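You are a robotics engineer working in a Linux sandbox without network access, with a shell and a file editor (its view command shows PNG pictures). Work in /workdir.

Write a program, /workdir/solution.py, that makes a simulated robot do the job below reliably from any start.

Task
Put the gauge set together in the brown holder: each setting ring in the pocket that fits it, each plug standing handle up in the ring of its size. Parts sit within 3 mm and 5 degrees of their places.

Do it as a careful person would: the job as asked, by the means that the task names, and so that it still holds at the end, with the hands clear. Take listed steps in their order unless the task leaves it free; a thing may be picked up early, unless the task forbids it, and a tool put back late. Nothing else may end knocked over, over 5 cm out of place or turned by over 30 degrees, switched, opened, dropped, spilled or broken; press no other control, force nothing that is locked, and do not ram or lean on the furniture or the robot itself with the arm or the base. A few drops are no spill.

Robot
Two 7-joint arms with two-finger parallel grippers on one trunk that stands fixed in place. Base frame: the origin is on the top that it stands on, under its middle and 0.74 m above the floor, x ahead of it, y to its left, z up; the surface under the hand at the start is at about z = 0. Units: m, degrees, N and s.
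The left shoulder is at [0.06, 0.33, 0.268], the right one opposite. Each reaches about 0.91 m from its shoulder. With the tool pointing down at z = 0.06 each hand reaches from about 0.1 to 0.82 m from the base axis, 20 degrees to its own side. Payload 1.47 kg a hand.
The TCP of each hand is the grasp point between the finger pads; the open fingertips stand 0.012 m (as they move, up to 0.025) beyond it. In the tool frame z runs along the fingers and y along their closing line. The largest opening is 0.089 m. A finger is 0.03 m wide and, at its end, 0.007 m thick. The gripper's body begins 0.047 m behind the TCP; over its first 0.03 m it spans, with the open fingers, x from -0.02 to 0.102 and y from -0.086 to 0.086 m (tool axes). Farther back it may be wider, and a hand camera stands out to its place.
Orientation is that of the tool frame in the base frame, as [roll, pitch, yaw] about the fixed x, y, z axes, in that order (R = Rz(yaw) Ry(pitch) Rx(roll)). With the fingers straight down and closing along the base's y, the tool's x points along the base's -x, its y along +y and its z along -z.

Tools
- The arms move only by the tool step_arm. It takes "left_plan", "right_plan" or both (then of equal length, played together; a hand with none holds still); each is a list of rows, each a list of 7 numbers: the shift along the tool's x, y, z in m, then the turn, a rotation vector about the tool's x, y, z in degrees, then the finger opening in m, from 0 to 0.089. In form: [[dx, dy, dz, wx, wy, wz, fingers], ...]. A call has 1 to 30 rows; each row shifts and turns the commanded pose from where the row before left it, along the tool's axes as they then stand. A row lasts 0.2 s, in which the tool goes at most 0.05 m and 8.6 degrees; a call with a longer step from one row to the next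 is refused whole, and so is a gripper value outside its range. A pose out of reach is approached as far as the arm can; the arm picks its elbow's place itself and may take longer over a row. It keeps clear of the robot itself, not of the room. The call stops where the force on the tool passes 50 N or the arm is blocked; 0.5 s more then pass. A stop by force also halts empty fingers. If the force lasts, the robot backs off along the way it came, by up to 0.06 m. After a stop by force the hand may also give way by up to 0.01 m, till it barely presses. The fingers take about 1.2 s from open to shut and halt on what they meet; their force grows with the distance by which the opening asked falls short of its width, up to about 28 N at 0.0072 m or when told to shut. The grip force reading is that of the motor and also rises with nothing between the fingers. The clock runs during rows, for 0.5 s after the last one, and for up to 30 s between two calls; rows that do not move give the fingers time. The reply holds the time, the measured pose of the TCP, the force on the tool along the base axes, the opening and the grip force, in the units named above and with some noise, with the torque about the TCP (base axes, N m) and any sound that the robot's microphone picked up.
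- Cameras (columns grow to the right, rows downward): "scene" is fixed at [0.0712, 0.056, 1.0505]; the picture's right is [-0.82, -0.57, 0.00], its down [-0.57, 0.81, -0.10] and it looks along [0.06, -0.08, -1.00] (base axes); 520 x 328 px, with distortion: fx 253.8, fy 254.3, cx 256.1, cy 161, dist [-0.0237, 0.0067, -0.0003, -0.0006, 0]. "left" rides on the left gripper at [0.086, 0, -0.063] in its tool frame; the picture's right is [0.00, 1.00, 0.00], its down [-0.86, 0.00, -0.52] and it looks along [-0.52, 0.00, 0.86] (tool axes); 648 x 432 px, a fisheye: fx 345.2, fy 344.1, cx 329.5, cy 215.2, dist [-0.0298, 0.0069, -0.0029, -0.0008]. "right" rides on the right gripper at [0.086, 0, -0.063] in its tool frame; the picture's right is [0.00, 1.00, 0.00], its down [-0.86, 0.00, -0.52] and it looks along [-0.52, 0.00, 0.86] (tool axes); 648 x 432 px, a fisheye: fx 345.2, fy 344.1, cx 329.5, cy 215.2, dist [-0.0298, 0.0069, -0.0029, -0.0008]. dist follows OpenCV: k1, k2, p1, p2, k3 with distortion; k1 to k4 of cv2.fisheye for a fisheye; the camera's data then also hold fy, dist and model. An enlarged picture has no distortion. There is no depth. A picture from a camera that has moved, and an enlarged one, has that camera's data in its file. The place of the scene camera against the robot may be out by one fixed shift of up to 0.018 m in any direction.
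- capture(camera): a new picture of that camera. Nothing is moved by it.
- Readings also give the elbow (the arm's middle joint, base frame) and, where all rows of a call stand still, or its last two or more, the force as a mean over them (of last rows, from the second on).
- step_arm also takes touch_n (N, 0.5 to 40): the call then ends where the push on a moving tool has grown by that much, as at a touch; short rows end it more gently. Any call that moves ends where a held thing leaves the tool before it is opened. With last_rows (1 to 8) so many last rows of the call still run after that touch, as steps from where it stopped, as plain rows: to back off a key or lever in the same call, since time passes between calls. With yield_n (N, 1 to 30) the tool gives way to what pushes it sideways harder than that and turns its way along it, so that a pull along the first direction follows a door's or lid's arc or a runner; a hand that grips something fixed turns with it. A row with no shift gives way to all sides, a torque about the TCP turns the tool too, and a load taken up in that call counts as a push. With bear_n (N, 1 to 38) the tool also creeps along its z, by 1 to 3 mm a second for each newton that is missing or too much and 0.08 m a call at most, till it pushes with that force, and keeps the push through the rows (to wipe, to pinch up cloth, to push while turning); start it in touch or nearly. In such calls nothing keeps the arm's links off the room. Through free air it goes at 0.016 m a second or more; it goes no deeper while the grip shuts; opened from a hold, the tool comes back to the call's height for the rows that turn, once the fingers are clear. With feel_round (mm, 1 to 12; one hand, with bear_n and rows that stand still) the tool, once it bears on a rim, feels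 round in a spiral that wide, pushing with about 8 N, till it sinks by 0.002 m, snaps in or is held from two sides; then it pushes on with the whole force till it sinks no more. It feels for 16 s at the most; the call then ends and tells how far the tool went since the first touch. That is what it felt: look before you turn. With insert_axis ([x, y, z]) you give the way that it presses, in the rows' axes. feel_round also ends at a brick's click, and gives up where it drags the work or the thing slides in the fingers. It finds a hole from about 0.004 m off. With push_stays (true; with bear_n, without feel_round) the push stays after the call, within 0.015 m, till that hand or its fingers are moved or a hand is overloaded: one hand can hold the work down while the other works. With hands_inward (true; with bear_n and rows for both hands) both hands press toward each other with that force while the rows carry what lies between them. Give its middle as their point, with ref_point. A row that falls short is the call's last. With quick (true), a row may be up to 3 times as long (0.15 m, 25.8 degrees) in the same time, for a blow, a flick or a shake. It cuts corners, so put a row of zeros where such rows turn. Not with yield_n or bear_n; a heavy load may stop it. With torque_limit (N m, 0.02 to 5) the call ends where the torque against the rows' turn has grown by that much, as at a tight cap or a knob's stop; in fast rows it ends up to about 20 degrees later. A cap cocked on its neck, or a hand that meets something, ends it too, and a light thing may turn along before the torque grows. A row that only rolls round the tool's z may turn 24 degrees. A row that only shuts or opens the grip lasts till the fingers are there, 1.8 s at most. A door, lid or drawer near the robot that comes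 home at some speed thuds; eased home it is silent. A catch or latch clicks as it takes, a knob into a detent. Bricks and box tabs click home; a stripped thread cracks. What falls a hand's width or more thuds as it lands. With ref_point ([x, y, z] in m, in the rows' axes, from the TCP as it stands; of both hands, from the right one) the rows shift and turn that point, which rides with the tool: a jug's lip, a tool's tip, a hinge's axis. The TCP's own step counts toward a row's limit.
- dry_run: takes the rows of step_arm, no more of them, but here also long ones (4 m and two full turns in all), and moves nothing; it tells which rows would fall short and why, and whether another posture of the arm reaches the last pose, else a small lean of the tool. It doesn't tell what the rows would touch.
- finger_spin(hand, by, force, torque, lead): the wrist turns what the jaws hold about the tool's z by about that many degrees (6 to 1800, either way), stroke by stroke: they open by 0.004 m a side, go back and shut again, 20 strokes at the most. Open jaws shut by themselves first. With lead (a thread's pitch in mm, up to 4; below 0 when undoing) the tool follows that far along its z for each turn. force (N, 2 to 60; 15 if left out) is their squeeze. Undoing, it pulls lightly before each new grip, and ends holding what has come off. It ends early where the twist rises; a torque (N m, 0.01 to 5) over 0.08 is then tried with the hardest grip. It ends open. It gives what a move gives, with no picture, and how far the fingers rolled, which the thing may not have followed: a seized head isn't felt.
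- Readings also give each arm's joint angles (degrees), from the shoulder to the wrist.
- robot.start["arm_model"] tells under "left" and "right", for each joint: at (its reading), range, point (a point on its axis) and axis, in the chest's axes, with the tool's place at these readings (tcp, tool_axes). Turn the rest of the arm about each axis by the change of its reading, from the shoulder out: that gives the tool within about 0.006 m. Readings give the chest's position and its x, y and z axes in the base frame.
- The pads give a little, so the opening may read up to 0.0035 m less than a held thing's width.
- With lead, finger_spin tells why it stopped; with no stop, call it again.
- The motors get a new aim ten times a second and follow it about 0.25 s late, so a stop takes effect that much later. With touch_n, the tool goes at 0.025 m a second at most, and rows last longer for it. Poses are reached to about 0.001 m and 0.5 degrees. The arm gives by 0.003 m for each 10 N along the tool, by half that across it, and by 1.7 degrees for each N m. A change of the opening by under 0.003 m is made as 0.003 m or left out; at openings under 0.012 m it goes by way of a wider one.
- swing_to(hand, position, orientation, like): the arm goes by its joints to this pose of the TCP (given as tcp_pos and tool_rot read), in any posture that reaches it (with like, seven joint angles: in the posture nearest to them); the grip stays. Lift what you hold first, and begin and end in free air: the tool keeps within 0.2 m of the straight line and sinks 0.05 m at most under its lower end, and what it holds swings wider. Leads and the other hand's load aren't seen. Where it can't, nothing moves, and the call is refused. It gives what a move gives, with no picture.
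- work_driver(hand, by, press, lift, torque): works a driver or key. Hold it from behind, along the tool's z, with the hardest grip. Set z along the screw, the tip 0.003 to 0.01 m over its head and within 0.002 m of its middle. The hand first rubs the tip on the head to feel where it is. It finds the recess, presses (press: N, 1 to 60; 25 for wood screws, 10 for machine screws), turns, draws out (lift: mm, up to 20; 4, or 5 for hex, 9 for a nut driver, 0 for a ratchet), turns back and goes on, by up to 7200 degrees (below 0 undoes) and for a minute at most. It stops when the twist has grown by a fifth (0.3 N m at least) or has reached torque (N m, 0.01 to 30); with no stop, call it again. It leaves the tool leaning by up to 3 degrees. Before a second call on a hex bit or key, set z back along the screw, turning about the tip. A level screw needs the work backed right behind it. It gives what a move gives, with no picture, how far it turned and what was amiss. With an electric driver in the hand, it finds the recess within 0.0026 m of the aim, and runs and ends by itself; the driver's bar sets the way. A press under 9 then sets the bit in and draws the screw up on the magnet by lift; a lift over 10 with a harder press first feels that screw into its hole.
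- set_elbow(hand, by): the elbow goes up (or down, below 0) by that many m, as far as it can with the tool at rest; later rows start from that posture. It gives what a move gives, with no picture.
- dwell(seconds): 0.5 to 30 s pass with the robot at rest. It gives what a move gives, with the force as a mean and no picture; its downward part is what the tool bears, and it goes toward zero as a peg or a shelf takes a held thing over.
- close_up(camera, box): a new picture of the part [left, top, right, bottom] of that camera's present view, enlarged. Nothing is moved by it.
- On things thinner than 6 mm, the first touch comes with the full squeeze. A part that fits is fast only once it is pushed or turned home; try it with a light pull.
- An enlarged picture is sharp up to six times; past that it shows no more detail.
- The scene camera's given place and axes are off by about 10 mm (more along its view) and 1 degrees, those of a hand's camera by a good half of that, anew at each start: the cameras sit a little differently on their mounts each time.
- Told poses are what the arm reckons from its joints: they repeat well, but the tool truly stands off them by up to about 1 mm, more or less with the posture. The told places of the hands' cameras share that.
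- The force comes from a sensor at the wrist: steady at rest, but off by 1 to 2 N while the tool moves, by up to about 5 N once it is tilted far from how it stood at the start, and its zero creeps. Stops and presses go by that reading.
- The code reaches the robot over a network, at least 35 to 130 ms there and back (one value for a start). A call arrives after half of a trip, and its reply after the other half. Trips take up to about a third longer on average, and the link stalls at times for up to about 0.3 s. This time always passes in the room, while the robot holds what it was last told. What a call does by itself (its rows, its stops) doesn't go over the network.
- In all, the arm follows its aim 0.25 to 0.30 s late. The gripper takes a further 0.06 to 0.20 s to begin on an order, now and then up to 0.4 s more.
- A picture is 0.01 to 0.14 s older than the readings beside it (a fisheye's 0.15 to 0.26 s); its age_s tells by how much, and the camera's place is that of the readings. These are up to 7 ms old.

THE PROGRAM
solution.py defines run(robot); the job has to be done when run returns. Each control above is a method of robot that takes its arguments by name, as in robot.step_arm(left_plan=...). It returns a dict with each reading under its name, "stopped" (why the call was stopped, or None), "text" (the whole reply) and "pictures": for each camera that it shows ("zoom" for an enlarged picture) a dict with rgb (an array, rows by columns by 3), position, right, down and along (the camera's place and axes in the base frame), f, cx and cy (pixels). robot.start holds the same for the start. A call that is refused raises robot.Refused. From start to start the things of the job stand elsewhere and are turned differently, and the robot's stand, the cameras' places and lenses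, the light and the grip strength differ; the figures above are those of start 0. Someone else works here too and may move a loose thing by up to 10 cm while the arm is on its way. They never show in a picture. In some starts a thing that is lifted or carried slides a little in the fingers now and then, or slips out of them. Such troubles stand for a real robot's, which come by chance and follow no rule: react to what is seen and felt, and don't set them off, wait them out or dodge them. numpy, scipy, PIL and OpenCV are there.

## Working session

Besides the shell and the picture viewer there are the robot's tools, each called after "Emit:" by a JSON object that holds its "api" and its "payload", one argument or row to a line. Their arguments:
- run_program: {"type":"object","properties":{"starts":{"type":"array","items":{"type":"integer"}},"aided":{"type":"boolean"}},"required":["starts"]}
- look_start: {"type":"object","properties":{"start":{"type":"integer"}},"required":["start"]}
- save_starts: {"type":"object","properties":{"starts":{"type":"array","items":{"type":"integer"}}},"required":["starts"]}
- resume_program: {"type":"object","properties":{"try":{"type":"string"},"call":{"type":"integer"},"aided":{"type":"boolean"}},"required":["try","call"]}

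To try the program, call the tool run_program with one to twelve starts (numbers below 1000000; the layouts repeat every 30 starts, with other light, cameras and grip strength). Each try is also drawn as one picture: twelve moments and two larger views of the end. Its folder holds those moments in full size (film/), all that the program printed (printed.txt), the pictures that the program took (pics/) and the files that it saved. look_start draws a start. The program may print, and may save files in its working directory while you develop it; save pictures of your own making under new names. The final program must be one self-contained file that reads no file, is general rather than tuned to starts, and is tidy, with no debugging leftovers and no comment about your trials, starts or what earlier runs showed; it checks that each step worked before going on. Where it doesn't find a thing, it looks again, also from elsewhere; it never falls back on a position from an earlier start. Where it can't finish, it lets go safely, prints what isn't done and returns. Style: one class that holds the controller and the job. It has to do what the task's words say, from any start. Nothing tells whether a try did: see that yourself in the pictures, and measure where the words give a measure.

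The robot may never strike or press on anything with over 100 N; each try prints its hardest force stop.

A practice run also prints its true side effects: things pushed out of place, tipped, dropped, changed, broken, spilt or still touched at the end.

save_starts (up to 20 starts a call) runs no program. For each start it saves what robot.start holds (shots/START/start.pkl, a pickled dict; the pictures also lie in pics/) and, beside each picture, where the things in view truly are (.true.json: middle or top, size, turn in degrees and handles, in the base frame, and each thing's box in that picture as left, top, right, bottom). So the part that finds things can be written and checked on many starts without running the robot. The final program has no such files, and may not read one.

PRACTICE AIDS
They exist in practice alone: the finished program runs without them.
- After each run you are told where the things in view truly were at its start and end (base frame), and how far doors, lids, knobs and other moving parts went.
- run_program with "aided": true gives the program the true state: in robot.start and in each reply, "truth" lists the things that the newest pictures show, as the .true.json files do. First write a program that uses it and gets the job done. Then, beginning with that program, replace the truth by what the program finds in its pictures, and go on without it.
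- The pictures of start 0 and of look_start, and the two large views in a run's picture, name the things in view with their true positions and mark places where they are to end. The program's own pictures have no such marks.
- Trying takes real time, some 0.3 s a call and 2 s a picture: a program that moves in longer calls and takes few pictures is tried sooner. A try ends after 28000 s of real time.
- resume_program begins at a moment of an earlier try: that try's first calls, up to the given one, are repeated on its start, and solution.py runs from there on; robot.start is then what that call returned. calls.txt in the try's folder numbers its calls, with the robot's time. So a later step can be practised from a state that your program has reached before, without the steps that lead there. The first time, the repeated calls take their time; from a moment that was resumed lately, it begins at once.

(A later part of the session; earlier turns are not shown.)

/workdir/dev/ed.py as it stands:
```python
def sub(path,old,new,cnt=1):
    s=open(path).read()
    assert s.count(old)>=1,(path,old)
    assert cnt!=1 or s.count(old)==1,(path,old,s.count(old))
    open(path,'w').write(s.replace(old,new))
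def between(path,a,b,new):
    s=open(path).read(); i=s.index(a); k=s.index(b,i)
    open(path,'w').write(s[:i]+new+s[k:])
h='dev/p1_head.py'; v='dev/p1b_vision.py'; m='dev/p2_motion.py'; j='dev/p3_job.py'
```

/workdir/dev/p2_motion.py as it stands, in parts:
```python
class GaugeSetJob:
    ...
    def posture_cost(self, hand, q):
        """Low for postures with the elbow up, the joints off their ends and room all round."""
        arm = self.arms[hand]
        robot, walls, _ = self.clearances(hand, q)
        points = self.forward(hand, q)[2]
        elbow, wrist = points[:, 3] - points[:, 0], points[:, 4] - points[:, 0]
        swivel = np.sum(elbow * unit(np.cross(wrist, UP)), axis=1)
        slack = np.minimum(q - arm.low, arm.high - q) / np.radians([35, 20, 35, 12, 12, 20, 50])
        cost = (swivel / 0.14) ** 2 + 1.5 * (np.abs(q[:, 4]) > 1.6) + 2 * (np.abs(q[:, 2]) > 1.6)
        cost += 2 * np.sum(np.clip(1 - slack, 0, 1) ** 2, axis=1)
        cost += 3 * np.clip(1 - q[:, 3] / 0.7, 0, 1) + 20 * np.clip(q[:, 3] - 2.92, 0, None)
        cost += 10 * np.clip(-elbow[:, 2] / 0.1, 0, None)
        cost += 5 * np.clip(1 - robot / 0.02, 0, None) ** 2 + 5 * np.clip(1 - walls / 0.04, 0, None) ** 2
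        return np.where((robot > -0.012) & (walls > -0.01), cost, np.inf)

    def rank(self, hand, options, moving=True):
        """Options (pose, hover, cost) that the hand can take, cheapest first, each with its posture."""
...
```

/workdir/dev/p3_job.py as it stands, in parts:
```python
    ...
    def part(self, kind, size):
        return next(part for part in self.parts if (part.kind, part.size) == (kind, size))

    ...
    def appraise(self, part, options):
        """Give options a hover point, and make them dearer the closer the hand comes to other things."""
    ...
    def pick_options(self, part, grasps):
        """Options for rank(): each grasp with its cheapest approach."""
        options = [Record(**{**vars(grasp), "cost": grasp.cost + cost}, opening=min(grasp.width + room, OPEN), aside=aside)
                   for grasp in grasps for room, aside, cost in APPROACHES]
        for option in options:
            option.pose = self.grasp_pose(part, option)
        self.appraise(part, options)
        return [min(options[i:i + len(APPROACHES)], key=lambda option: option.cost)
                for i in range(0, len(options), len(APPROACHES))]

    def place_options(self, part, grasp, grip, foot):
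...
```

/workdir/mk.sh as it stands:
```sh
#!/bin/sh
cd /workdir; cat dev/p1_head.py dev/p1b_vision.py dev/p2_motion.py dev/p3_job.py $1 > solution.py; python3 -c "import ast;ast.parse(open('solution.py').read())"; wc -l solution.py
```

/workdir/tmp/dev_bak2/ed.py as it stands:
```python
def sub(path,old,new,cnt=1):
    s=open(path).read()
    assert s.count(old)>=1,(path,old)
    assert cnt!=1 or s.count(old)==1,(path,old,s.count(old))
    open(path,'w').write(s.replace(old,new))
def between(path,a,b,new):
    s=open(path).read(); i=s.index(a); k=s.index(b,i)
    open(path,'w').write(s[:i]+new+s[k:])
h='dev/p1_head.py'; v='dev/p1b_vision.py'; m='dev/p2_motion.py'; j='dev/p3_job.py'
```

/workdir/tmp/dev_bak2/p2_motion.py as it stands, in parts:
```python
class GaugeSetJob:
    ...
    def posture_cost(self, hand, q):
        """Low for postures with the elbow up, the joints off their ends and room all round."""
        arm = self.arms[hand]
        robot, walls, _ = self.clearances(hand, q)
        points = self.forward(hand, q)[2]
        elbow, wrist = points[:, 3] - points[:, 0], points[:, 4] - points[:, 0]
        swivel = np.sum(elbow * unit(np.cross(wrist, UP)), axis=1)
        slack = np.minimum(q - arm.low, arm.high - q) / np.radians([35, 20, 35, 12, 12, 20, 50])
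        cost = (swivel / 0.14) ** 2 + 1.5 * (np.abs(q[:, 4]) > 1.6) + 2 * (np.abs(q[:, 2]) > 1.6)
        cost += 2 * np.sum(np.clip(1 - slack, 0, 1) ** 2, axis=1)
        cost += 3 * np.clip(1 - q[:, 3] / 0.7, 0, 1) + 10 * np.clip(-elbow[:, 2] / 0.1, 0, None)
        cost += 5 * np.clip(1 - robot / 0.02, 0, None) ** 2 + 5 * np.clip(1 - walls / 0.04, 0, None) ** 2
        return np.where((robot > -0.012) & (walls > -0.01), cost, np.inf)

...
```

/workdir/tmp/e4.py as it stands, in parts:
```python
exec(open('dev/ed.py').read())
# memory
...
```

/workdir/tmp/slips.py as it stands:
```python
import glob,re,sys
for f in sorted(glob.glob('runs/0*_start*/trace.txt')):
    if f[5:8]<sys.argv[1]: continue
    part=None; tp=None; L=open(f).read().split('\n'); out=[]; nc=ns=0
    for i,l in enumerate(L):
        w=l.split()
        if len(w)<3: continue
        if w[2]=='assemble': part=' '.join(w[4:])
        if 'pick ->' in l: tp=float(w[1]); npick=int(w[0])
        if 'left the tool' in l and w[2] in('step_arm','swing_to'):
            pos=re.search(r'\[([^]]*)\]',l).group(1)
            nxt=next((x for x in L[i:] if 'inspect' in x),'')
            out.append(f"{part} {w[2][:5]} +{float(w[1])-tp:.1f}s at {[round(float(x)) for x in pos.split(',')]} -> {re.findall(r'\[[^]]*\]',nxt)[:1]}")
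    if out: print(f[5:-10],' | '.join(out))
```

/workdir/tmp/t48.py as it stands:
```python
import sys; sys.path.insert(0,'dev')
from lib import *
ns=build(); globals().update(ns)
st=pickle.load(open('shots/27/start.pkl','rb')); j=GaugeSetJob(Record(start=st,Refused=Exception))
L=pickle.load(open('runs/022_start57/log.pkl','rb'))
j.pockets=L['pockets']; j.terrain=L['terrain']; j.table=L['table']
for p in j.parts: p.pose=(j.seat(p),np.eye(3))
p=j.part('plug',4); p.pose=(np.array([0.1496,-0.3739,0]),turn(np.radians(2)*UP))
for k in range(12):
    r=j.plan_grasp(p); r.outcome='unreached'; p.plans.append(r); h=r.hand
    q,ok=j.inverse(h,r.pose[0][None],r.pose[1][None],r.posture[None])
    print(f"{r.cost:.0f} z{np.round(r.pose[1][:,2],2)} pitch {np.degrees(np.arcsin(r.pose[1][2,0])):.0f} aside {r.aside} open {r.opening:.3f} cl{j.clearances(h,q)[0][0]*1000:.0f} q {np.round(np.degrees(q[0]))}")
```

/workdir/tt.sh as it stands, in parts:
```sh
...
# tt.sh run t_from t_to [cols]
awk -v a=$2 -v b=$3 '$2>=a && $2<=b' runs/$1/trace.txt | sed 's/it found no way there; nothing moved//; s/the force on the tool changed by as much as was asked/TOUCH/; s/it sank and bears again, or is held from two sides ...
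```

```bash
cd /workdir && python3 - <<'E'
exec(open('dev/ed.py').read())
sub(j,'''"""Options for rank(): each grasp with its cheapest approach."""''','''"""Options for rank(): each grasp with its cheapest approach or, after a first try, with all of them."""''')
sub(j,'''        self.appraise(part, options)
        return [min(options''','''        self.appraise(part, options)
        if part.plans:
            return options
        return [min(options''')
sub(m,'''        cost += 5 * np.clip(1 - robot / 0.02, 0, None) ** 2 + 5 * np.clip(1 - walls / 0.04, 0, None) ** 2
''','''        cost += 5 * np.clip(1 - robot / 0.02, 0, None) ** 2 + 600 * np.clip(0.003 - robot, 0, None)
        cost += 5 * np.clip(1 - walls / 0.04, 0, None) ** 2
''')
E
./mk.sh dev/trace.py; time python3 tmp/t48.py; time python3 tmp/t45.py
```

```text
1655 solution.py
17 z[-0.62  0.33 -0.71] pitch -45 aside 0.0 open 0.042 cl6 q [ -5.  -9. -24. 163.  -3.  71.   3.]
18 z[-0.25  0.06 -0.97] pitch -15 aside -0.008 open 0.029 cl6 q [  68.  -27.  -74.  162.  147.  -47. -141.]
18 z[-0.49  0.11 -0.87] pitch -30 aside -0.008 open 0.029 cl7 q [ -3. -29. -19. 173. -12.  66.   4.]
19 z[-0.23  0.12 -0.97] pitch -15 aside 0.0 open 0.042 cl4 q [-114.  -28.   72.  163. -149.  -46.  135.]
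21 z[-0.69  0.16 -0.71] pitch -45 aside -0.008 open 0.029 cl8 q [  8.  -8. -26. 161.  -7.  71.   1.]
22 z[-0.19  0.18 -0.97] pitch -15 aside -0.008 open 0.029 cl4 q [  54.  -27.  -74.  162.  152.  -44. -129.]
24 z[-0.52  0.48 -0.71] pitch -45 aside -0.008 open 0.029 cl6 q [ -9.  -8. -29. 162.   1.  70.   6.]
25 z[-0.26 -0.01 -0.97] pitch -15 aside -0.008 open 0.029 cl-2 q [-100.  -28.   73.  162. -154.  -43.  124.]
26 z[-0.44  0.23 -0.87] pitch -30 aside 0.0 open 0.042 cl5 q [-25. -30.  -2. 174.  -1.  66.   2.]
27 z[-0.37  0.34 -0.87] pitch -30 aside -0.008 open 0.029 cl5 q [  17.   24.  -61.  150. -156.  -52.  155.]
29 z[-0.14  0.22 -0.97] pitch -15 aside -0.008 open 0.029 cl-4 q [  45.  -27.  -72.  162.  154.  -43. -122.]
29 z[-0.71 -0.02 -0.71] pitch -45 aside -0.008 open 0.029 cl-0 q [ 11.  -9. -20. 163. -10.  71.  -2.]
 0 r0:15       r0:30       r0:30       l4:165      l1:45       r2:48       r1:108      r0:33       r4:40       r5F:33      13s
 1 l0:30       r1:15       l1:30       l1:60       r5:30       r3:61       r1:106      r3:31       r3:23       r5:4        13s
 2 r0:0        r0:30       r1:15       r1:0        r6(-15):75  r1:69       r1:69       r0:54       l1:10       r4:46       14s
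 3 l5F:SW      l1:15       l0:15       l0:15       l3:30       r2:68       r1:113      r2:38       r3(-15):59  l3(-15):26  17s
 4 r0:15       r1:15       l0:15       l7F:SW      l1:60       r3:67       r1:97       r3:37       r4:36       r5F:SW      14s
 5 l0:45       l5F:45      l0:15       r5F:45      r5F:15      r2:75       r2:105      r2(-15):30  r4(-15):74  r5(-15):14  15s
 6 l0:15       r0:30       l1:30       l1:15       r7:0        r2:77       r1:107      r0:77       r6F:15      r5:47       15s
 7 l0:15       l0:15       r1:15       l1:15       r6:15       r2:89       r1:119      r1:44       r3:17       r3(-15):14  14s
 8 l0:15       r0:15       r1:90       l1:60       r7(-15):45  r5:57       r1:72       r3(-15):57  r3:1        r5:16       15s
 9 r0:15       r0:30       r1:45       l1:0        l1:75       r3:45       r1:105      r1:30       r4:28       r5F:34      13s
10 r0:15       r1:0        l1:15       l5:0        l4:15       r7F:SW      r4:SW       r5(-30):88  l1:1        r5F:21      17s
11 l1:45       r1:15       l1:0        l0:30       r5F:30      r5(-15):103 r1:118      r3(-15):43  r2(-15):10  r5F:30      15s
12 l1:45       l0:45       l0:15       l1:0        r7:60       r2:81       r1:111      r0:36       r3:15       r5:13       12s
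13 l0:0        l0:15       l1:30       r6(-15):105 r5:0        r2:85       r1:115      r0:40       r3:38       r5:33       13s
14 l1:30       l1:30       l5F:SW      r1:90       l1:60       r3:58       r1:103      r1:43       r0:52       l0:18       13s
15 l4:15       l3:15       l13(-15)F:165 l1:75       l0:30       l6(15):87   r3(-15):108 l1:3        r0:16       r0:17       17s
16 l5F:15      r1:15       r0:30       l1:15       r6:15       r4:62       r1:107      r3:92       r3:49       r5:9        12s
17 l0:15       l0:15       l1:30       l1:30       r6:60       r2:52       r1:52       r1:37       r3:50       r2(-15):36  13s
18 l0:15       l0:15       l1:30       l1:30       r5:30       r2:63       r1:93       r3:18       r3:26       r5:17       13s
19 l2:30       r2:105      l0:15       l0:45       l1:75       r5(-15):80  r2:65       r4:50       r0:41       l0:9        14s
20 l0:0        r0:15       r0:30       l5:135      l1:45       r2:74       r1:104      r0:44       r1:46       r2(-15):39  14s
21 l1:15       r2:60       r6:15       r6F:60      r5:90       r2:67       r2:112      r4:22       r2(-15):5   r4:20       14s
22 l2:30       r2:90       r4:90       r5F:0       r5:120      r2:76       r2:61       r4:14       r2(-15):16  r3(-15):14  14s
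23 l0:30       l0:30       r1:105      l0:15       r4:15       r2:71       r1:101      r0:41       l7(-15):2   r4:11       14s
24 r5F:15      r0:30       l1:0        l1:0        r5:15       r2:46       r0:76       r0:46       r3:46       r2(-15):28  13s
25 l5:0        r1:75       r0:30       l0:30       r6(-15):105 r5F:SW      r4:74       r3(-15):44  r0:40       r2:16       15s
26 r0:15       l1:90       l0:15       l5F:15      l7F:240     r3:44       r5:74       r0:44       l1:13       r5F:SW      14s
27 l0:15       r1:105      r1:30       l1:45       l1:30       r2:62       r1:107      r1:47       r4:7        r13(-45):17 16s
28 r1:15       l0:15       r0:30       l1:45       r5:15       r2:71       r1:101      r1:26       r3:30       r5:29       12s
29 r0:30       r2:30       r4:45       r7(-15):75  r5:15       r2:71       r2:56       r4:41       r2(-15):35  r4:7        14s
real	2m38.760s
user	2m36.980s
sys	0m1.502s

real	3m40.204s
user	6m59.001s
sys	0m2.949s
```

```bash
cd /workdir && python3 - <<'E'
exec(open('dev/ed.py').read())
sub(m,'''        cost += 3 * np.clip(1 - q[:, 3] / 0.7, 0, 1) + 20 * np.clip(q[:, 3] - 2.92, 0, None)
        cost += 10 * np.clip(-elbow[:, 2] / 0.1, 0, None)
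''','''        cost += 3 * np.clip(1 - q[:, 3] / 0.7, 0, 1) + 10 * np.clip(-elbow[:, 2] / 0.1, 0, None)
''')
E
./mk.sh dev/trace.py; time python3 tmp/t45.py
```

```text
1654 solution.py
 0 r0:15       r0:30       r0:30       r2:105      l1:0        r2:48       r1:108      r0:33       r1:70       r5F:33      13s
 1 l0:30       r1:15       l1:30       l1:60       r2:0        r2:76       r1:106      r1:91       r1:38       r1:4        13s
 2 r0:0        r0:30       r1:15       r1:15       r6(-15):75  r1:69       r1:69       r0:54       r0:5        r1:61       14s
 3 l5F:SW      l1:15       l0:15       l0:15       l3:30       r2:68       r1:113      r1:53       r3:59       l3(-15):26  16s
 4 r0:15       r1:15       l0:15       l7F:SW      l1:60       r2:82       r1:97       r1:82       r1:51       r5F:SW      14s
 5 l0:45       l5F:45      l0:15       r5F:45      r5F:15      r2:75       r1:105      r2:45       r3(-15):74  r3(-15):14  14s
 6 l0:15       r0:30       l1:30       l1:15       r3:15       r2:77       r1:107      r0:77       r6(-15):15  r1:17       13s
 7 l0:15       l0:15       r1:15       l1:15       r2:30       r2:89       r1:119      r1:44       r1:32       r2:16       12s
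 8 l0:15       r0:15       r1:90       l1:60       r7:30       r3:102      r1:72       r4:57       r1:16       r1:14       12s
 9 r0:15       r0:30       r1:45       l1:0        l1:75       r2:60       r1:105      r0:30       r1:28       r5F:34      13s
10 r0:15       r1:0        r1:30       l2:45       l4:15       r6(-15):253 r1:118      r5(-15):88  l1:1        r5F:21      15s
11 l1:45       r1:15       l1:0        l0:30       r5F:30      r3:103      r1:118      r2:73       r3:50       r5F:30      13s
12 l1:45       l0:45       l0:15       l1:0        r4:60       r2:81       r1:111      r0:36       r1:15       r1:2        12s
13 l0:0        l0:15       l1:30       r6(-15):105 r2:60       r2:85       r1:115      r0:40       r1:53       r1:18       13s
14 l1:30       l0:60       l5F:SW      r1:90       l1:60       r2:73       r1:103      r0:43       r0:52       l0:18       12s
15 l1:45       l1:45       l13(-15)F:165 l1:75       l0:30       r4:63       r2:93       l1:3        r0:16       r0:17       14s
16 l5F:15      r1:15       r0:30       l1:15       r2:30       r2:77       r1:107      r1:92       r1:34       r1:24       12s
17 l0:15       l0:15       l1:30       l1:30       r2:60       r2:52       r1:52       r1:37       r1:65       r3:51       12s
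18 l0:15       l0:15       l1:30       l1:30       r2:30       r2:63       r1:93       r1:78       r1:26       r1:2        12s
19 l1:45       r2:105      l0:15       l0:45       l1:75       r3:80       r1:110      r1:50       r0:41       l0:9        12s
20 l0:0        r0:15       r0:30       l2:SW       l1:45       r2:74       r1:104      r0:44       r0:61       r2:54       12s
21 r1:30       r1:15       r3:0        r4:60       r2:90       r2:67       r1:112      r1:37       r1:20       r1:5        11s
22 r1:30       r1:105      r1:15       r2:60       r2:30       r2:76       r1:76       r1:46       r2:31       r4:14       11s
23 l0:30       l0:30       r1:105      l0:15       r2:30       r2:71       r1:101      r0:41       r6(-15):17  r1:41       13s
24 r5F:15      r0:30       l1:0        l1:0        r2:0        r2:46       r0:76       r0:46       r1:61       r2:73       12s
25 l2:15       r1:75       r0:30       l0:30       r6(-15):30  r3:44       r1:104      r3:44       r0:40       r1:16       13s
26 r0:15       l1:90       l0:15       l5F:15      l7F:240     r2:59       r1:74       r0:44       l1:13       r4(-15):SW  13s
27 l0:15       r1:105      r1:30       l1:45       l1:30       r2:62       r1:107      r0:47       r1:22       r13(-30):2  15s
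28 r1:15       l0:15       r0:30       l1:45       r2:30       r2:71       r1:101      r1:26       r1:30       r1:44       11s
29 r0:30       r1:30       r1:15       r6(-15):75  r2:30       r2:71       r1:71       r1:41       r2:50       r1:7        12s
real	3m16.195s
user	6m17.967s
sys	0m2.763s
```

```bash
cd /workdir && python3 tmp/slips.py 010 | cut -c1-400; for f in runs/0[12]*/trace.txt; do x=$(grep "measure ring" $f | grep -o "true tilt [0-9]*" | awk '$3>8{print $3}' | sort -n | uniq -c | tr '\n' ' ' | sed 's/  */ /g'); [ -n "$x" ] && echo "$f $x"; done
```

```text
011_start6 12 mm ring step_ +3.3s at [136, 0, 127] -> ['[104.1, 22.6, 18.0]'] | 25 mm ring swing +5.5s at [387, 64, 200] -> ['[384.4, 91.1, 18.0]']
014_start15 25 mm ring step_ +1.7s at [339, 194, 118] -> ['[337.8, 194.9, 18.0]']
015_start12 25 mm ring step_ +1.7s at [261, 187, 124] -> ['[261.5, 187.5, 18.0]']
015_start7 25 mm plug step_ +1.7s at [565, -219, 153] -> ['[261.3, -222.6, 12.0]']
017_start7 12 mm ring step_ +1.5s at [424, -86, 109] -> ['[423.3, -84.7, 18.0]'] | 16 mm ring step_ +4.4s at [275, -153, 128] -> ['[280.5, -182.9, 18.0]'] | 16 mm plug step_ +1.9s at [375, -448, 118] -> ['[364.3, -427.1, 9.0]']
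018_start12 16 mm ring step_ +1.7s at [456, -157, 116] -> ['[454.4, -156.1, 18.0]'] | 8 mm plug step_ +51.4s at [290, -56, 70] -> ['[262.4, -25.0, 9.0]'] | 12 mm plug step_ +1.4s at [413, -308, 103] -> ['[408.6, -312.2, 9.0]'] | 12 mm plug step_ +1.0s at [420, -306, 68] -> ['[407.4, -311.0, 9.0]'] | 12 mm plug step_ +1.9s at [396, -33, 160] -> ['[394.0, -36.9, 54.0]'] | 16 mm plug step_ +1.7s at [
018_start7 12 mm ring step_ +1.7s at [426, -81, 125] -> ['[413.8, -80.9, 23.7]'] | 12 mm ring step_ +1.6s at [413, -82, 110] -> ['[415.2, -81.1, 23.0]'] | 25 mm plug step_ +16.1s at [408, -56, 149] -> ['[352.0, -30.4, 9.0]']
019_start44 16 mm ring step_ +2.3s at [192, 302, 123] -> ['[169.0, 312.8, 23.6]'] | 16 mm ring swing +8.3s at [293, 41, 255] -> ['[313.7, 427.5, 18.0]']
019_start46 12 mm ring step_ +1.6s at [190, 243, 116] -> ['[191.1, 239.8, 18.0]'] | 12 mm ring step_ +1.6s at [190, 240, 120] -> ['[190.5, 239.1, 18.0]'] | 20 mm ring step_ +1.7s at [139, 6, 126] -> ['[138.9, 7.3, 18.0]'] | 20 mm ring step_ +3.6s at [199, -94, 124] -> ['[169.8, -43.4, 25.6]']
019_start59 8 mm ring step_ +4.5s at [274, -135, 128] -> ['[232.1, 1.4, 18.0]'] | 20 mm ring step_ +1.7s at [129, 163, 130] -> ['[122.5, 162.8, 24.4]']
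020_start14 8 mm ring step_ +1.7s at [385, 309, 128] -> ['[382.3, 319.2, 18.0]']
020_start29 25 mm ring step_ +1.6s at [375, 78, 109] -> ['[373.0, 76.9, 23.3]'] | 8 mm plug step_ +6.4s at [326, -217, 159] -> ['[376.4, -160.9, 9.0]']
020_start9 8 mm ring step_ +1.6s at [210, 163, 127] -> ['[210.7, 163.9, 18.0]']
022_start57 16 mm ring step_ +1.7s at [402, -185, 126] -> ['[400.4, -186.4, 18.0]'] | 25 mm ring step_ +2.0s at [366, -22, 127] -> ['[359.2, -25.2, 18.0]']
022_start70 16 mm plug step_ +1.5s at [176, -391, 146] -> ['[173.4, -393.0, 54.0]']
022_start80 25 mm ring step_ +1.8s at [336, 147, 120] -> ['[334.6, 145.4, 18.0]']
022_start81 25 mm ring step_ +4.2s at [310, -126, 125] -> ['[319.2, -89.6, 30.5]'] | 25 mm ring step_ +1.8s at [321, -84, 122] -> ['[324.2, -91.1, 33.0]'] | 25 mm plug step_ +4.7s at [364, -412, 159] -> ['[356.8, -364.2, 9.0]'] | 25 mm plug step_ +1.9s at [351, -361, 123] -> ['[349.6, -360.0, 9.0]'] | 25 mm plug step_ +1.8s at [377, -384, 128] -> ['[372.5, -381.8, 9.0]']
runs/017_start12/trace.txt  26 34 4 180 
runs/017_start7/trace.txt  5 180 
runs/018_start12/trace.txt  23 37 
runs/018_start7/trace.txt  13 180 
runs/019_start44/trace.txt  288 96 
runs/022_start81/trace.txt  13 30 29 31 
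```

Emit:
{"api": "run_program", "payload": {
  "starts": [57,87,45,63,41,31,76,52,85,37],
  "aided": true
}}

```text
start 57: the program ran to its end; ended at 652 s after 515 calls; force stops 0; side effects: none; picture: runs/023_start57/film.png
truly, at the start (base frame, m): setting ring middle [0.331, 0.099, 0.009], turned -37.0 degrees; setting plug middle [0.33, -0.371, 0.043], turned -92.0 degrees; setting ring middle [0.138, -0.015, 0.009], turned -50.0 degrees; setting plug middle [0.327, -0.471, 0.043], turned -92.0 degrees; setting ring middle [0.401, -0.185, 0.009], turned -126.0 degrees; setting plug middle [0.332, -0.325, 0.043], turned -92.0 degrees; setting ring middle [0.323, 0.168, 0.009], turned 100.0 degrees; setting plug middle [0.508, -0.275, 0.035], turned -97.0 degrees; setting ring middle [0.365, -0.023, 0.009], turned 178.0 degrees; setting plug middle [0.152, -0.375, 0.035], turned 2.0 degrees; stock tub middle [0.55, 0.025, 0.03], turned -87.0 degrees; gauge stand middle [0.328, -0.421, 0.012], turned -92.0 degrees; inner link middle [0.34, 0.4, 0.015], turned -94.0 degrees; outer plate middle [0.265, 0.399, 0.022], turned -90.0 degrees; outer plate middle [0.205, 0.399, 0.022], turned -90.0 degrees; inner link middle [0.41, 0.46, 0.015], turned -88.0 degrees
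truly, at the end (base frame, m): setting ring middle [0.226, 0.014, 0.021], turned -50.0 degrees; setting plug middle [0.225, 0.014, 0.047], turned -45.0 degrees; setting ring middle [0.225, -0.04, 0.021], turned 20.0 degrees; setting plug middle [0.225, -0.04, 0.047], turned -15.0 degrees; setting ring middle [0.225, -0.102, 0.021], turned -81.0 degrees; setting plug middle [0.225, -0.102, 0.047], turned -59.0 degrees; setting ring middle [0.225, -0.169, 0.021], turned 56.0 degrees; setting plug middle [0.225, -0.169, 0.047], turned -61.0 degrees; setting ring middle [0.225, -0.242, 0.021], turned 146.0 degrees; setting plug middle [0.225, -0.242, 0.047], turned 1.0 degrees
Trouble with the 12 mm ring: the left hand did not arrive: stopped in row 5 (left hand): the held thing left the tool; the commanded pose is now the measured one.
Trouble with the 16 mm ring: it is no longer where it was.
All rings and plugs are in place.

start 87: the program ran to its end; ended at 696 s after 493 calls; force stops 0; side effects: none; picture: runs/023_start87/film.png
truly, at the start (base frame, m): setting ring middle [0.331, 0.099, 0.009], turned -37.0 degrees; setting plug middle [0.33, -0.371, 0.043], turned -92.0 degrees; setting ring middle [0.138, -0.015, 0.009], turned -50.0 degrees; setting plug middle [0.327, -0.471, 0.043], turned -92.0 degrees; setting ring middle [0.401, -0.185, 0.009], turned -126.0 degrees; setting plug middle [0.332, -0.325, 0.043], turned -92.0 degrees; setting ring middle [0.323, 0.168, 0.009], turned 100.0 degrees; setting plug middle [0.508, -0.275, 0.035], turned -97.0 degrees; setting ring middle [0.365, -0.023, 0.009], turned 178.0 degrees; setting plug middle [0.152, -0.375, 0.035], turned 2.0 degrees; stock tub middle [0.55, 0.025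, 0.03], turned -87.0 degrees; inner link middle [0.34, 0.4, 0.015], turned -94.0 degrees; outer plate middle [0.265, 0.399, 0.022], turned -90.0 degrees; inner link middle [0.41, 0.46, 0.015], turned -88.0 degrees; outer plate middle [0.205, 0.399, 0.022], turned -90.0 degrees; plate rest middle [0.235, 0.455, 0.01], turned -90.0 degrees
truly, at the end (base frame, m): setting ring middle [0.226, 0.014, 0.021], turned -52.0 degrees; setting plug middle [0.226, 0.014, 0.047], turned -30.0 degrees; setting ring middle [0.225, -0.041, 0.021], turned -132.0 degrees; setting plug middle [0.225, -0.041, 0.047], turned -30.0 degrees; setting ring middle [0.226, -0.102, 0.021], turned -142.0 degrees; setting plug middle [0.226, -0.102, 0.047], turned -60.0 degrees; setting ring middle [0.225, -0.168, 0.021], turned 68.0 degrees; setting plug middle [0.225, -0.168, 0.047], turned -75.0 degrees; setting ring middle [0.225, -0.242, 0.021], turned 148.0 degrees; setting plug middle [0.226, -0.242, 0.047], turned -1.0 degrees
Trouble with the 20 mm ring: it is no longer where it was.
Trouble with the 25 mm plug: the arm does not get down to it.
All rings and plugs are in place.

start 45: the program ran to its end; ended at 786 s after 585 calls; force stops 0; side effects: none; picture: runs/023_start45/film.png
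truly, at the start (base frame, m): setting ring middle [0.379, 0.33, 0.009], turned 148.0 degrees; setting plug middle [0.254, -0.259, 0.043], turned -78.0 degrees; setting ring middle [0.3, 0.295, 0.009], turned 92.0 degrees; setting plug middle [0.275, -0.357, 0.043], turned -78.0 degrees; setting ring middle [0.058, 0.213, 0.009], turned 60.0 degrees; setting plug middle [0.244, -0.214, 0.043], turned -78.0 degrees; setting ring middle [0.322, 0.407, 0.009], turned -117.0 degrees; setting plug middle [0.358, -0.075, 0.035], turned 74.0 degrees; setting ring middle [0.34, 0.195, 0.009], turned -81.0 degrees; setting plug middle [0.315, -0.135, 0.035], turned 88.0 degrees; inner link middle [0.34, 0.55, 0.015], turned -94.0 degrees; inner link middle [0.41, 0.61, 0.015], turned -88.0 degrees; outer plate middle [0.265, 0.549, 0.022], turned -90.0 degrees; stock tub middle [0.55, 0.175, 0.03], turned -87.0 degrees; inner link middle [0.34, 0.67, 0.015], turned -87.0 degrees; outer plate middle [0.205, 0.549, 0.022], turned -90.0 degrees
truly, at the end (base frame, m): setting ring middle [0.225, 0.164, 0.021], turned 102.0 degrees; setting plug middle [0.225, 0.164, 0.047], turned -30.0 degrees; setting ring middle [0.224, 0.109, 0.021], turned 47.0 degrees; setting plug middle [0.225, 0.108, 0.047], turned -14.0 degrees; setting ring middle [0.225, 0.048, 0.021], turned -127.0 degrees; setting plug middle [0.225, 0.048, 0.047], turned 93.0 degrees; setting ring middle [0.225, -0.019, 0.021], turned 168.0 degrees; setting plug middle [0.225, -0.019, 0.047], turned 90.0 degrees; setting ring middle [0.225, -0.092, 0.021], turned -90.0 degrees; setting plug middle [0.225, -0.092, 0.047], turned 106.0 degrees
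Trouble with the 16 mm ring: the left hand did not arrive: stopped in row 5 (left hand): the held thing left the tool; the commanded pose is now the measured one.
Trouble with the 25 mm ring: the left hand did not arrive: stopped in row 6 (left hand): the held thing left the tool; the commanded pose is now the measured one.
Trouble with the 16 mm plug: the left hand did not arrive: stopped in row 7 (left hand): the held thing left the tool; the commanded pose is now the measured one.
Trouble with the 20 mm plug: the right hand was stopped on its way: stopped (right hand): the arm was blocked; the commanded pose is now the measured one.
Trouble with the 20 mm plug: the right hand was stopped on its way: stopped (right hand): the arm was blocked (forearm on something outside); the commanded pose is now the measured one.
Trouble with the 20 mm plug: the right hand was stopped on its way: stopped (right hand): the arm was blocked; the commanded pose is now the measured one.
All rings and plugs are in place.

start 63: the program ran to its end; ended at 765 s after 579 calls; force stops 0; side effects: none; picture: runs/023_start63/film.png
truly, at the start (base frame, m): setting ring middle [0.124, 0.21, 0.009], turned 37.0 degrees; setting plug middle [0.342, -0.342, 0.043], turned -98.0 degrees; setting ring middle [0.39, -0.14, 0.009], turned -109.0 degrees; setting plug middle [0.328, -0.441, 0.043], turned -98.0 degrees; setting ring middle [0.282, 0.0, 0.009], turned -26.0 degrees; setting plug middle [0.349, -0.297, 0.043], turned -98.0 degrees; setting ring middle [0.281, -0.181, 0.009], turned -177.0 degrees; setting plug middle [0.188, -0.558, 0.035], turned -119.0 degrees; setting ring middle [0.349, 0.089, 0.009], turned 102.0 degrees; setting plug middle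 [0.42, -0.255, 0.035], turned 116.0 degrees; stock tub middle [0.5, 0.025, 0.03], turned -87.0 degrees; gauge stand middle [0.335, -0.392, 0.012], turned -98.0 degrees; inner link middle [0.29, 0.4, 0.015], turned -94.0 degrees
truly, at the end (base frame, m): setting ring middle [0.174, 0.014, 0.021], turned 72.0 degrees; setting plug middle [0.174, 0.014, 0.047], turned -30.0 degrees; setting ring middle [0.175, -0.041, 0.021], turned -79.0 degrees; setting plug middle [0.175, -0.041, 0.047], turned -30.0 degrees; setting ring middle [0.176, -0.102, 0.021], turned -27.0 degrees; setting plug middle [0.176, -0.102, 0.047], turned -45.0 degrees; setting ring middle [0.175, -0.17, 0.021], turned -133.0 degrees; setting plug middle [0.175, -0.17, 0.047], turned -45.0 degrees; setting ring middle [0.175, -0.241, 0.021], turned 56.0 degrees; setting plug middle [0.175, -0.241, 0.047], turned 90.0 degrees
Trouble with the 8 mm ring: the left hand was stopped on its way: stopped (left hand): the held thing left the tool; the commanded pose is now the measured one.
Trouble with the 8 mm ring: the left hand did not arrive: stopped in row 5 (left hand): the held thing left the tool; the commanded pose is now the measured one.
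Trouble with the 20 mm plug: the right hand did not arrive: stopped in row 5 (right hand): the held thing left the tool; the commanded pose is now the measured one.
All rings and plugs are in place.

start 41: the program ran to its end; ended at 643 s after 477 calls; force stops 0; side effects: none; picture: runs/023_start41/film.png
truly, at the start (base frame, m): setting ring middle [0.332, 0.253, 0.009], turned 42.0 degrees; setting plug middle [0.242, -0.473, 0.043], turned -103.0 degrees; setting ring middle [0.475, -0.219, 0.009], turned 168.0 degrees; setting plug middle [0.219, -0.571, 0.043], turned -103.0 degrees; setting ring middle [0.152, 0.048, 0.009], turned -101.0 degrees; setting plug middle [0.252, -0.429, 0.043], turned -103.0 degrees; setting ring middle [0.409, -0.061, 0.009], turned -85.0 degrees; setting plug middle [0.312, -0.333, 0.035], turned -80.0 degrees; setting ring middle [0.376, 0.084, 0.009], turned -60.0 degrees; setting plug middle [0.382, -0.534, 0.035], turned 150.0 degrees; inner link middle [0.34, 0.35, 0.015], turned -94.0 degrees; stock tub middle [0.55, -0.025, 0.03], turned -87.0 degrees; outer plate middle [0.265, 0.349, 0.022], turned -90.0 degrees; inner link middle [0.41, 0.41, 0.015], turned -88.0 degrees; outer plate middle [0.205, 0.349, 0.022], turned -90.0 degrees; plate rest middle [0.235, 0.405, 0.01], turned -90.0 degrees
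truly, at the end (base frame, m): setting ring middle [0.225, -0.036, 0.021], turned -3.0 degrees; setting plug middle [0.225, -0.036, 0.047], turned -1.0 degrees; setting ring middle [0.225, -0.091, 0.021], turned -146.0 degrees; setting plug middle [0.225, -0.092, 0.047], turned 15.0 degrees; setting ring middle [0.225, -0.153, 0.021], turned -116.0 degrees; setting plug middle [0.225, -0.153, 0.047], turned -31.0 degrees; setting ring middle [0.225, -0.218, 0.021], turned -127.0 degrees; setting plug middle [0.225, -0.219, 0.047], turned 15.0 degrees; setting ring middle [0.225, -0.292, 0.021], turned 95.0 degrees; setting plug middle [0.225, -0.292, 0.047], turned 135.0 degrees
All rings and plugs are in place.

start 31: the program ran to its end; ended at 621 s after 507 calls; force stops 0; side effects: none; picture: runs/023_start31/film.png
truly, at the start (base frame, m): setting ring middle [0.315, 0.194, 0.009], turned 119.0 degrees; setting plug middle [0.282, -0.467, 0.043], turned -91.0 degrees; setting ring middle [0.105, 0.084, 0.009], turned 147.0 degrees; setting plug middle [0.281, -0.567, 0.043], turned -91.0 degrees; setting ring middle [0.25, 0.112, 0.009], turned -72.0 degrees; setting plug middle [0.283, -0.421, 0.043], turned -91.0 degrees; setting ring middle [0.105, 0.004, 0.009], turned 9.0 degrees; setting plug middle [0.379, -0.402, 0.035], turned 97.0 degrees; setting ring middle [0.429, -0.172, 0.009], turned 16.0 degrees; setting plug middle [0.375, -0.285, 0.035], turned 79.0 degrees; inner link middle [0.39, 0.35, 0.015], turned -94.0 degrees; stock tub middle [0.6, -0.025, 0.03], turned -87.0 degrees; outer plate middle [0.315, 0.349, 0.022], turned -90.0 degrees; inner link middle [0.46, 0.41, 0.015], turned -88.0 degrees; outer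 plate middle [0.255, 0.349, 0.022], turned -90.0 degrees; plate rest middle [0.285, 0.405, 0.01], turned -90.0 degrees
truly, at the end (base frame, m): setting ring middle [0.276, -0.036, 0.021], turned 90.0 degrees; setting plug middle [0.275, -0.036, 0.047], turned -15.0 degrees; setting ring middle [0.276, -0.091, 0.021], turned 163.0 degrees; setting plug middle [0.276, -0.091, 0.047], turned -16.0 degrees; setting ring middle [0.276, -0.152, 0.021], turned -102.0 degrees; setting plug middle [0.276, -0.152, 0.047], turned -15.0 degrees; setting ring middle [0.275, -0.218, 0.021], turned -82.0 degrees; setting plug middle [0.275, -0.218, 0.047], turned 135.0 degrees; setting ring middle [0.275, -0.292, 0.021], turned -8.0 degrees; setting plug middle [0.275, -0.292, 0.047], turned 60.0 degrees
Trouble with the 16 mm plug: the right hand did not arrive: stopped in row 5 (right hand): the held thing left the tool; the commanded pose is now the measured one.
All rings and plugs are in place.

start 76: the program ran to its end; ended at 700 s after 543 calls; force stops 0; side effects: none; picture: runs/023_start76/film.png
truly, at the start (base frame, m): setting ring middle [0.148, 0.177, 0.009], turned -127.0 degrees; setting plug middle [0.287, -0.442, 0.043], turned -92.0 degrees; setting ring middle [0.19, 0.242, 0.009], turned -43.0 degrees; setting plug middle [0.284, -0.542, 0.043], turned -92.0 degrees; setting ring middle [0.413, -0.23, 0.009], turned 19.0 degrees; setting plug middle [0.288, -0.396, 0.043], turned -92.0 degrees; setting ring middle [0.138, 0.006, 0.009], turned -171.0 degrees; setting plug middle [0.487, -0.55, 0.035], turned 176.0 degrees; setting ring middle [0.308, 0.141, 0.009], turned 107.0 degrees; setting plug middle [0.352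, -0.43, 0.035], turned -9.0 degrees; inner link middle [0.39, 0.35, 0.015], turned -94.0 degrees; outer plate middle [0.315, 0.349, 0.022], turned -90.0 degrees; outer plate middle [0.255, 0.349, 0.022], turned -90.0 degrees; inner link middle [0.46, 0.41, 0.015], turned -88.0 degrees; plate rest middle [0.285, 0.405, 0.01], turned -90.0 degrees; outer plate middle [0.315, 0.461, 0.022], turned -90.0 degrees
truly, at the end (base frame, m): setting ring middle [0.275, -0.036, 0.021], turned -103.0 degrees; setting plug middle [0.275, -0.036, 0.047], turned -31.0 degrees; setting ring middle [0.275, -0.09, 0.021], turned -56.0 degrees; setting plug middle [0.275, -0.09, 0.047], turned -15.0 degrees; setting ring middle [0.275, -0.152, 0.021], turned 34.0 degrees; setting plug middle [0.275, -0.151, 0.047], turned -16.0 degrees; setting ring middle [0.275, -0.218, 0.021], turned 134.0 degrees; setting plug middle [0.275, -0.218, 0.047], turned -120.0 degrees; setting ring middle [0.274, -0.292, 0.021], turned 111.0 degrees; setting plug middle [0.274, -0.292, 0.047], turned 15.0 degrees
Trouble with the 20 mm ring: the right hand did not arrive: stopped in row 5 (right hand): the held thing left the tool; the commanded pose is now the measured one.
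Trouble with the 25 mm ring: the right hand did not arrive: stopped in row 9 (right hand): the held thing left the tool; the commanded pose is now the measured one.
Trouble with the 20 mm plug: the right hand did not arrive: stopped in row 6 (right hand): the held thing left the tool; the commanded pose is now the measured one.
All rings and plugs are in place.

start 52: the program ran to its end; ended at 652 s after 514 calls; force stops 0; side effects: none; picture: runs/023_start52/film.png
truly, at the start (base frame, m): setting ring middle [0.047, -0.093, 0.009], turned 167.0 degrees; setting plug middle [0.44, -0.521, 0.043], turned -106.0 degrees; setting ring middle [0.091, 0.093, 0.009], turned 2.0 degrees; setting plug middle [0.413, -0.617, 0.043], turned -106.0 degrees; setting ring middle [0.416, -0.269, 0.009], turned -74.0 degrees; setting plug middle [0.453, -0.476, 0.043], turned -106.0 degrees; setting ring middle [0.454, -0.112, 0.009], turned -140.0 degrees; setting plug middle [0.274, -0.454, 0.041], turned -166.0 degrees; setting ring middle [0.348, 0.116, 0.009], turned -176.0 degrees; setting plug middle [0.188, -0.482, 0.035], turned -179.0 degrees; stock tub middle [0.6, -0.125, 0.03], turned -87.0 degrees; gauge stand middle [0.427, -0.569, 0.012], turned -106.0 degrees; inner link middle [0.39, 0.25, 0.015], turned -94.0 degrees; inner link middle [0.46, 0.31, 0.015], turned -88.0 degrees; outer plate middle [0.315, 0.249, 0.022], turned -90.0 degrees; outer plate middle [0.255, 0.249, 0.022], turned -90.0 degrees
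truly, at the end (base frame, m): setting ring middle [0.275, -0.136, 0.021], turned 138.0 degrees; setting plug middle [0.275, -0.136, 0.047], turned -45.0 degrees; setting ring middle [0.275, -0.191, 0.021], turned -78.0 degrees; setting plug middle [0.275, -0.19, 0.047], turned -30.0 degrees; setting ring middle [0.275, -0.252, 0.021], turned -56.0 degrees; setting plug middle [0.276, -0.252, 0.047], turned -59.0 degrees; setting ring middle [0.276, -0.319, 0.021], turned -156.0 degrees; setting plug middle [0.276, -0.319, 0.047], turned -136.0 degrees; setting ring middle [0.275, -0.393, 0.021], turned 133.0 degrees; setting plug middle [0.275, -0.393, 0.047], turned -165.0 degrees
Trouble with the 12 mm ring: the right hand did not arrive: stopped in row 10 (right hand): the held thing left the tool; the commanded pose is now the measured one.
Trouble with the 25 mm ring: it is no longer where it was.
All rings and plugs are in place.

start 85: the program ran to its end; ended at 621 s after 464 calls; force stops 0; side effects: none; picture: runs/023_start85/film.png
truly, at the start (base frame, m): setting ring middle [0.273, 0.289, 0.009], turned -17.0 degrees; setting plug middle [0.26, -0.348, 0.043], turned -89.0 degrees; setting ring middle [0.362, 0.008, 0.009], turned 98.0 degrees; setting plug middle [0.262, -0.448, 0.043], turned -89.0 degrees; setting ring middle [0.385, -0.169, 0.009], turned 36.0 degrees; setting plug middle [0.259, -0.302, 0.043], turned -89.0 degrees; setting ring middle [0.443, 0.078, 0.009], turned -38.0 degrees; setting plug middle [0.355, -0.331, 0.035], turned -85.0 degrees; setting ring middle [0.067, 0.139, 0.009], turned 72.0 degrees; setting plug middle [0.572, -0.234, 0.035], turned -121.0 degrees; inner link middle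 [0.39, 0.45, 0.015], turned -94.0 degrees; inner link middle [0.46, 0.51, 0.015], turned -88.0 degrees; outer plate middle [0.315, 0.449, 0.022], turned -90.0 degrees; outer plate middle [0.255, 0.449, 0.022], turned -90.0 degrees; inner link middle [0.39, 0.57, 0.015], turned -87.0 degrees; plate rest middle [0.285, 0.505, 0.01], turned -90.0 degrees
truly, at the end (base frame, m): setting ring middle [0.276, 0.064, 0.021], turned -46.0 degrees; setting plug middle [0.276, 0.064, 0.047], turned -46.0 degrees; setting ring middle [0.275, 0.009, 0.021], turned 173.0 degrees; setting plug middle [0.275, 0.009, 0.047], turned -15.0 degrees; setting ring middle [0.275, -0.052, 0.021], turned 34.0 degrees; setting plug middle [0.275, -0.053, 0.047], turned -61.0 degrees; setting ring middle [0.275, -0.12, 0.021], turned -64.0 degrees; setting plug middle [0.274, -0.12, 0.047], turned -45.0 degrees; setting ring middle [0.276, -0.192, 0.021], turned 42.0 degrees; setting plug middle [0.276, -0.192, 0.047], turned -90.0 degrees
All rings and plugs are in place.

start 37: the program ran to its end; ended at 1216 s after 863 calls; force stops 0; side effects: none; picture: runs/023_start37/film.png
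truly, at the start (base frame, m): setting ring middle [0.143, -0.059, 0.009], turned -161.0 degrees; setting plug middle [0.351, -0.471, 0.043], turned -104.0 degrees; setting ring middle [0.425, -0.085, 0.009], turned 104.0 degrees; setting plug middle [0.327, -0.568, 0.043], turned -104.0 degrees; setting ring middle [0.412, -0.258, 0.009], turned 51.0 degrees; setting plug middle [0.362, -0.426, 0.043], turned -104.0 degrees; setting ring middle [0.387, -0.178, 0.009], turned 89.0 degrees; setting plug middle [0.543, -0.334, 0.035], turned 178.0 degrees; setting ring middle [0.231, 0.227, 0.009], turned -63.0 degrees; setting plug middle [0.566, -0.219, 0.035], turned 31.0 degrees; gauge stand middle [0.339, -0.519, 0.012], turned -104.0 degrees; stock tub middle [0.6, -0.025, 0.03], turned -87.0 degrees; inner link middle [0.39, 0.35, 0.015], turned -94.0 degrees; outer plate middle [0.315, 0.349, 0.022], turned -90.0 degrees; outer plate middle [0.255, 0.349, 0.022], turned -90.0 degrees
truly, at the end (base frame, m): setting ring middle [0.176, -0.031, 0.016], turned 131.0 degrees; setting plug middle [0.351, -0.471, 0.043], turned -104.0 degrees; setting ring middle [0.276, -0.091, 0.021], turned 90.0 degrees; setting plug middle [0.276, -0.091, 0.047], turned 0.0 degrees; setting ring middle [0.276, -0.152, 0.021], turned 49.0 degrees; setting plug middle [0.276, -0.152, 0.047], turned -60.0 degrees; setting ring middle [0.275, -0.218, 0.021], turned 71.0 degrees; setting plug middle [0.275, -0.218, 0.047], turned -150.0 degrees; setting ring middle [0.275, -0.291, 0.021], turned 178.0 degrees; setting plug middle [0.275, -0.291, 0.047], turned 15.0 degrees
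Trouble with the 8 mm ring: the left hand did not arrive: stopped in row 5 (left hand): the held thing left the tool; the commanded pose is now the measured one.
Trouble with the 8 mm ring: the right hand did not arrive: stopped in row 6 (right hand): the held thing left the tool; the commanded pose is now the measured one.
Trouble with the 8 mm ring: it was not found.
Trouble with the 8 mm ring: it was not found.
Trouble with the 16 mm ring: the right hand did not arrive: stopped in row 4 (right hand): the held thing left the tool; the commanded pose is now the measured one.
Not in place: the 8 mm ring, the 8 mm plug.
```

```bash
cd /workdir; n=$(grep -n "assemble the 20 mm plug" runs/023_start45/trace.txt | head -1 | cut -d: -f1); tail -n +$((n-6)) runs/023_start45/trace.txt | head -32 | sed 's/it found no way there; nothing moved//; s/  */ /g' | cut -c1-330; grep calibrate runs/023_start45/trace.txt | cut -c1-200
```

```text
496 661.9 step_arm right {'touch_n': 3} [242.8, 38.0, 70.9] F [0.6, 0.4, 1.0] w 0.0173 16 (right hand): the force on the tool changed by as much as was asked [] 
497 664.8 step_arm right {'bear_n': 6} [243.1, 37.9, 70.8] F [0.7, -0.7, 6.8] w 0.0173 [] 
498 681.6 step_arm right {'bear_n': 6, 'feel_round': 4} [243.8, 38.4, 70.0] F [-1.6, -0.9, 5.2] w 0.0151 [] 
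498 681.6 insert -> foot 15.2
503 686.6 measure plug2 q0.96 sh[0.98 1. ] at [226.9, 49.1, 12.7] tilt 0.0 err [1.9, 1.1, 0.7] true tilt 0 size [0.017, 0.016]
503 686.6 sits -> True off [1.9, 1.4, 0.7]
503 686.6 assemble the 20 mm plug
503 686.6 plan_grasp -> left cost 0.4 direct True stands True w 0.015 open 0.041 aside 0.0 z [ 0. -0. -1.] q [ 47. 8. 6. 112. -1. 61. -52.]
506 691.4 swing_to right {} [361.4, -156.3, 224.3] F [0.2, -0.6, -0.2] w 0.0886 hand): the arm was blocked [] (array([ 26., -23., 0., 135., 157., -20., 96.]), [109.5, -49.8, -72.2, 125.4, 156.0, -51.0, 109.0])
506 691.4 !! the right hand was stopped on its way: stopped (right hand): the arm was blocked; the commanded pose is now the measured one
506 691.4 recover 
506 691.4 recover 
506 691.4 assemble the 20 mm plug
506 691.4 plan_grasp -> right cost 0.7 direct True stands True w 0.015 open 0.041 aside 0.0 z [ 0. -0. -1.] q [ 51. -13. -10. 134. -3. 58. 28.]
507 694.6 swing_to right {} [362.1, -155.0, 225.2] F [0.1, -0.6, 0.1] w 0.0886 hand): the arm was blocked (forearm on something outside) [] (array([ 51., -13., -10., 134., -3., 58., 28.]), [109.3, -49.9, -71.8, 125.6, 155.7, -50.6, 108.7])
507 694.6 !! the right hand was stopped on its way: stopped (right hand): the arm was blocked (forearm on something outside); the commanded pose is now the measured one
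507 694.6 recover 
507 694.6 recover 
507 694.6 assemble the 20 mm plug
507 694.6 plan_grasp -> left cost 2.5 direct True stands True w 0.015 open 0.041 aside 0.0 z [ 0. -0. -1.] q [ 55. 8. -1. 112. 0. 61. -112.]
508 697.8 swing_to right {} [367.6, -154.9, 225.4] F [-0.9, -2.0, 0.2] w 0.0886 hand): the arm was blocked [] (array([ 0., -32., 0., 105., 0., 107., 0.]), [108.9, -49.7, -71.4, 125.8, 154.7, -49.7, 108.7])
508 697.8 !! the right hand was stopped on its way: stopped (right hand): the arm was blocked; the commanded pose is now the measured one
508 697.8 recover 
508 697.8 recover 
508 697.8 assemble the 20 mm plug
508 697.8 plan_grasp -> right cost 2.8 direct True stands True w 0.015 open 0.041 aside 0.0 z [ 0. -0. -1.] q [ 61. -14. -20. 134. -5. 59. -29.]
512 705.6 measure plug3 q0.95 sh[0.98 1. ] at [358.0, -74.2, -0.3] tilt 0.0 err [-0.0, 0.8, -0.3] true tilt 0 size [0.02, 0.02]
514 709.5 step_arm right {'touch_n': 4} [358.4, -74.3, 64.6] F [0.0, -0.5, 0.0] w 0.0407 [] 
515 709.5 measure plug3 q0.92 sh[0.92 1. ] at [358.7, -73.9, 0.2] tilt 0.0 err [0.7, 1.1, 0.2] true tilt 0 size [0.02, 0.02]
516 711.2 pick -> right cost 2.8 direct True q [ 60. 3. -19. 144. 2. 33. -35.] w 0.0155 grip [0.6, 0.0, 64.4]
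519 713.0 low_path -> True 0.1 [ 59. -21. 3. 142. 1. 59. -29.]
520 715.7 carry -> True q [ 70. -18. -7. 147. -3. 51. -26.]
 54   60.9  calibrate -> right [-1.3, 3.1, -0.2] [-0.21  0.19 -0.16] [[225.3, 164.6], [225.2, 109.7], [225.2, 48.7], [225.3, -18.4], [225.4, -91.4]] 0.720 -0.565
102  110.7  calibrate -> left [-3.2, 7.6, -3.9] [-0.16  0.02 -0.38] [[225.1, 163.8], [225.1, 108.9], [225.0, 47.8], [224.9, -19.2], [224.9, -92.2]] 0.725 -0.565
```

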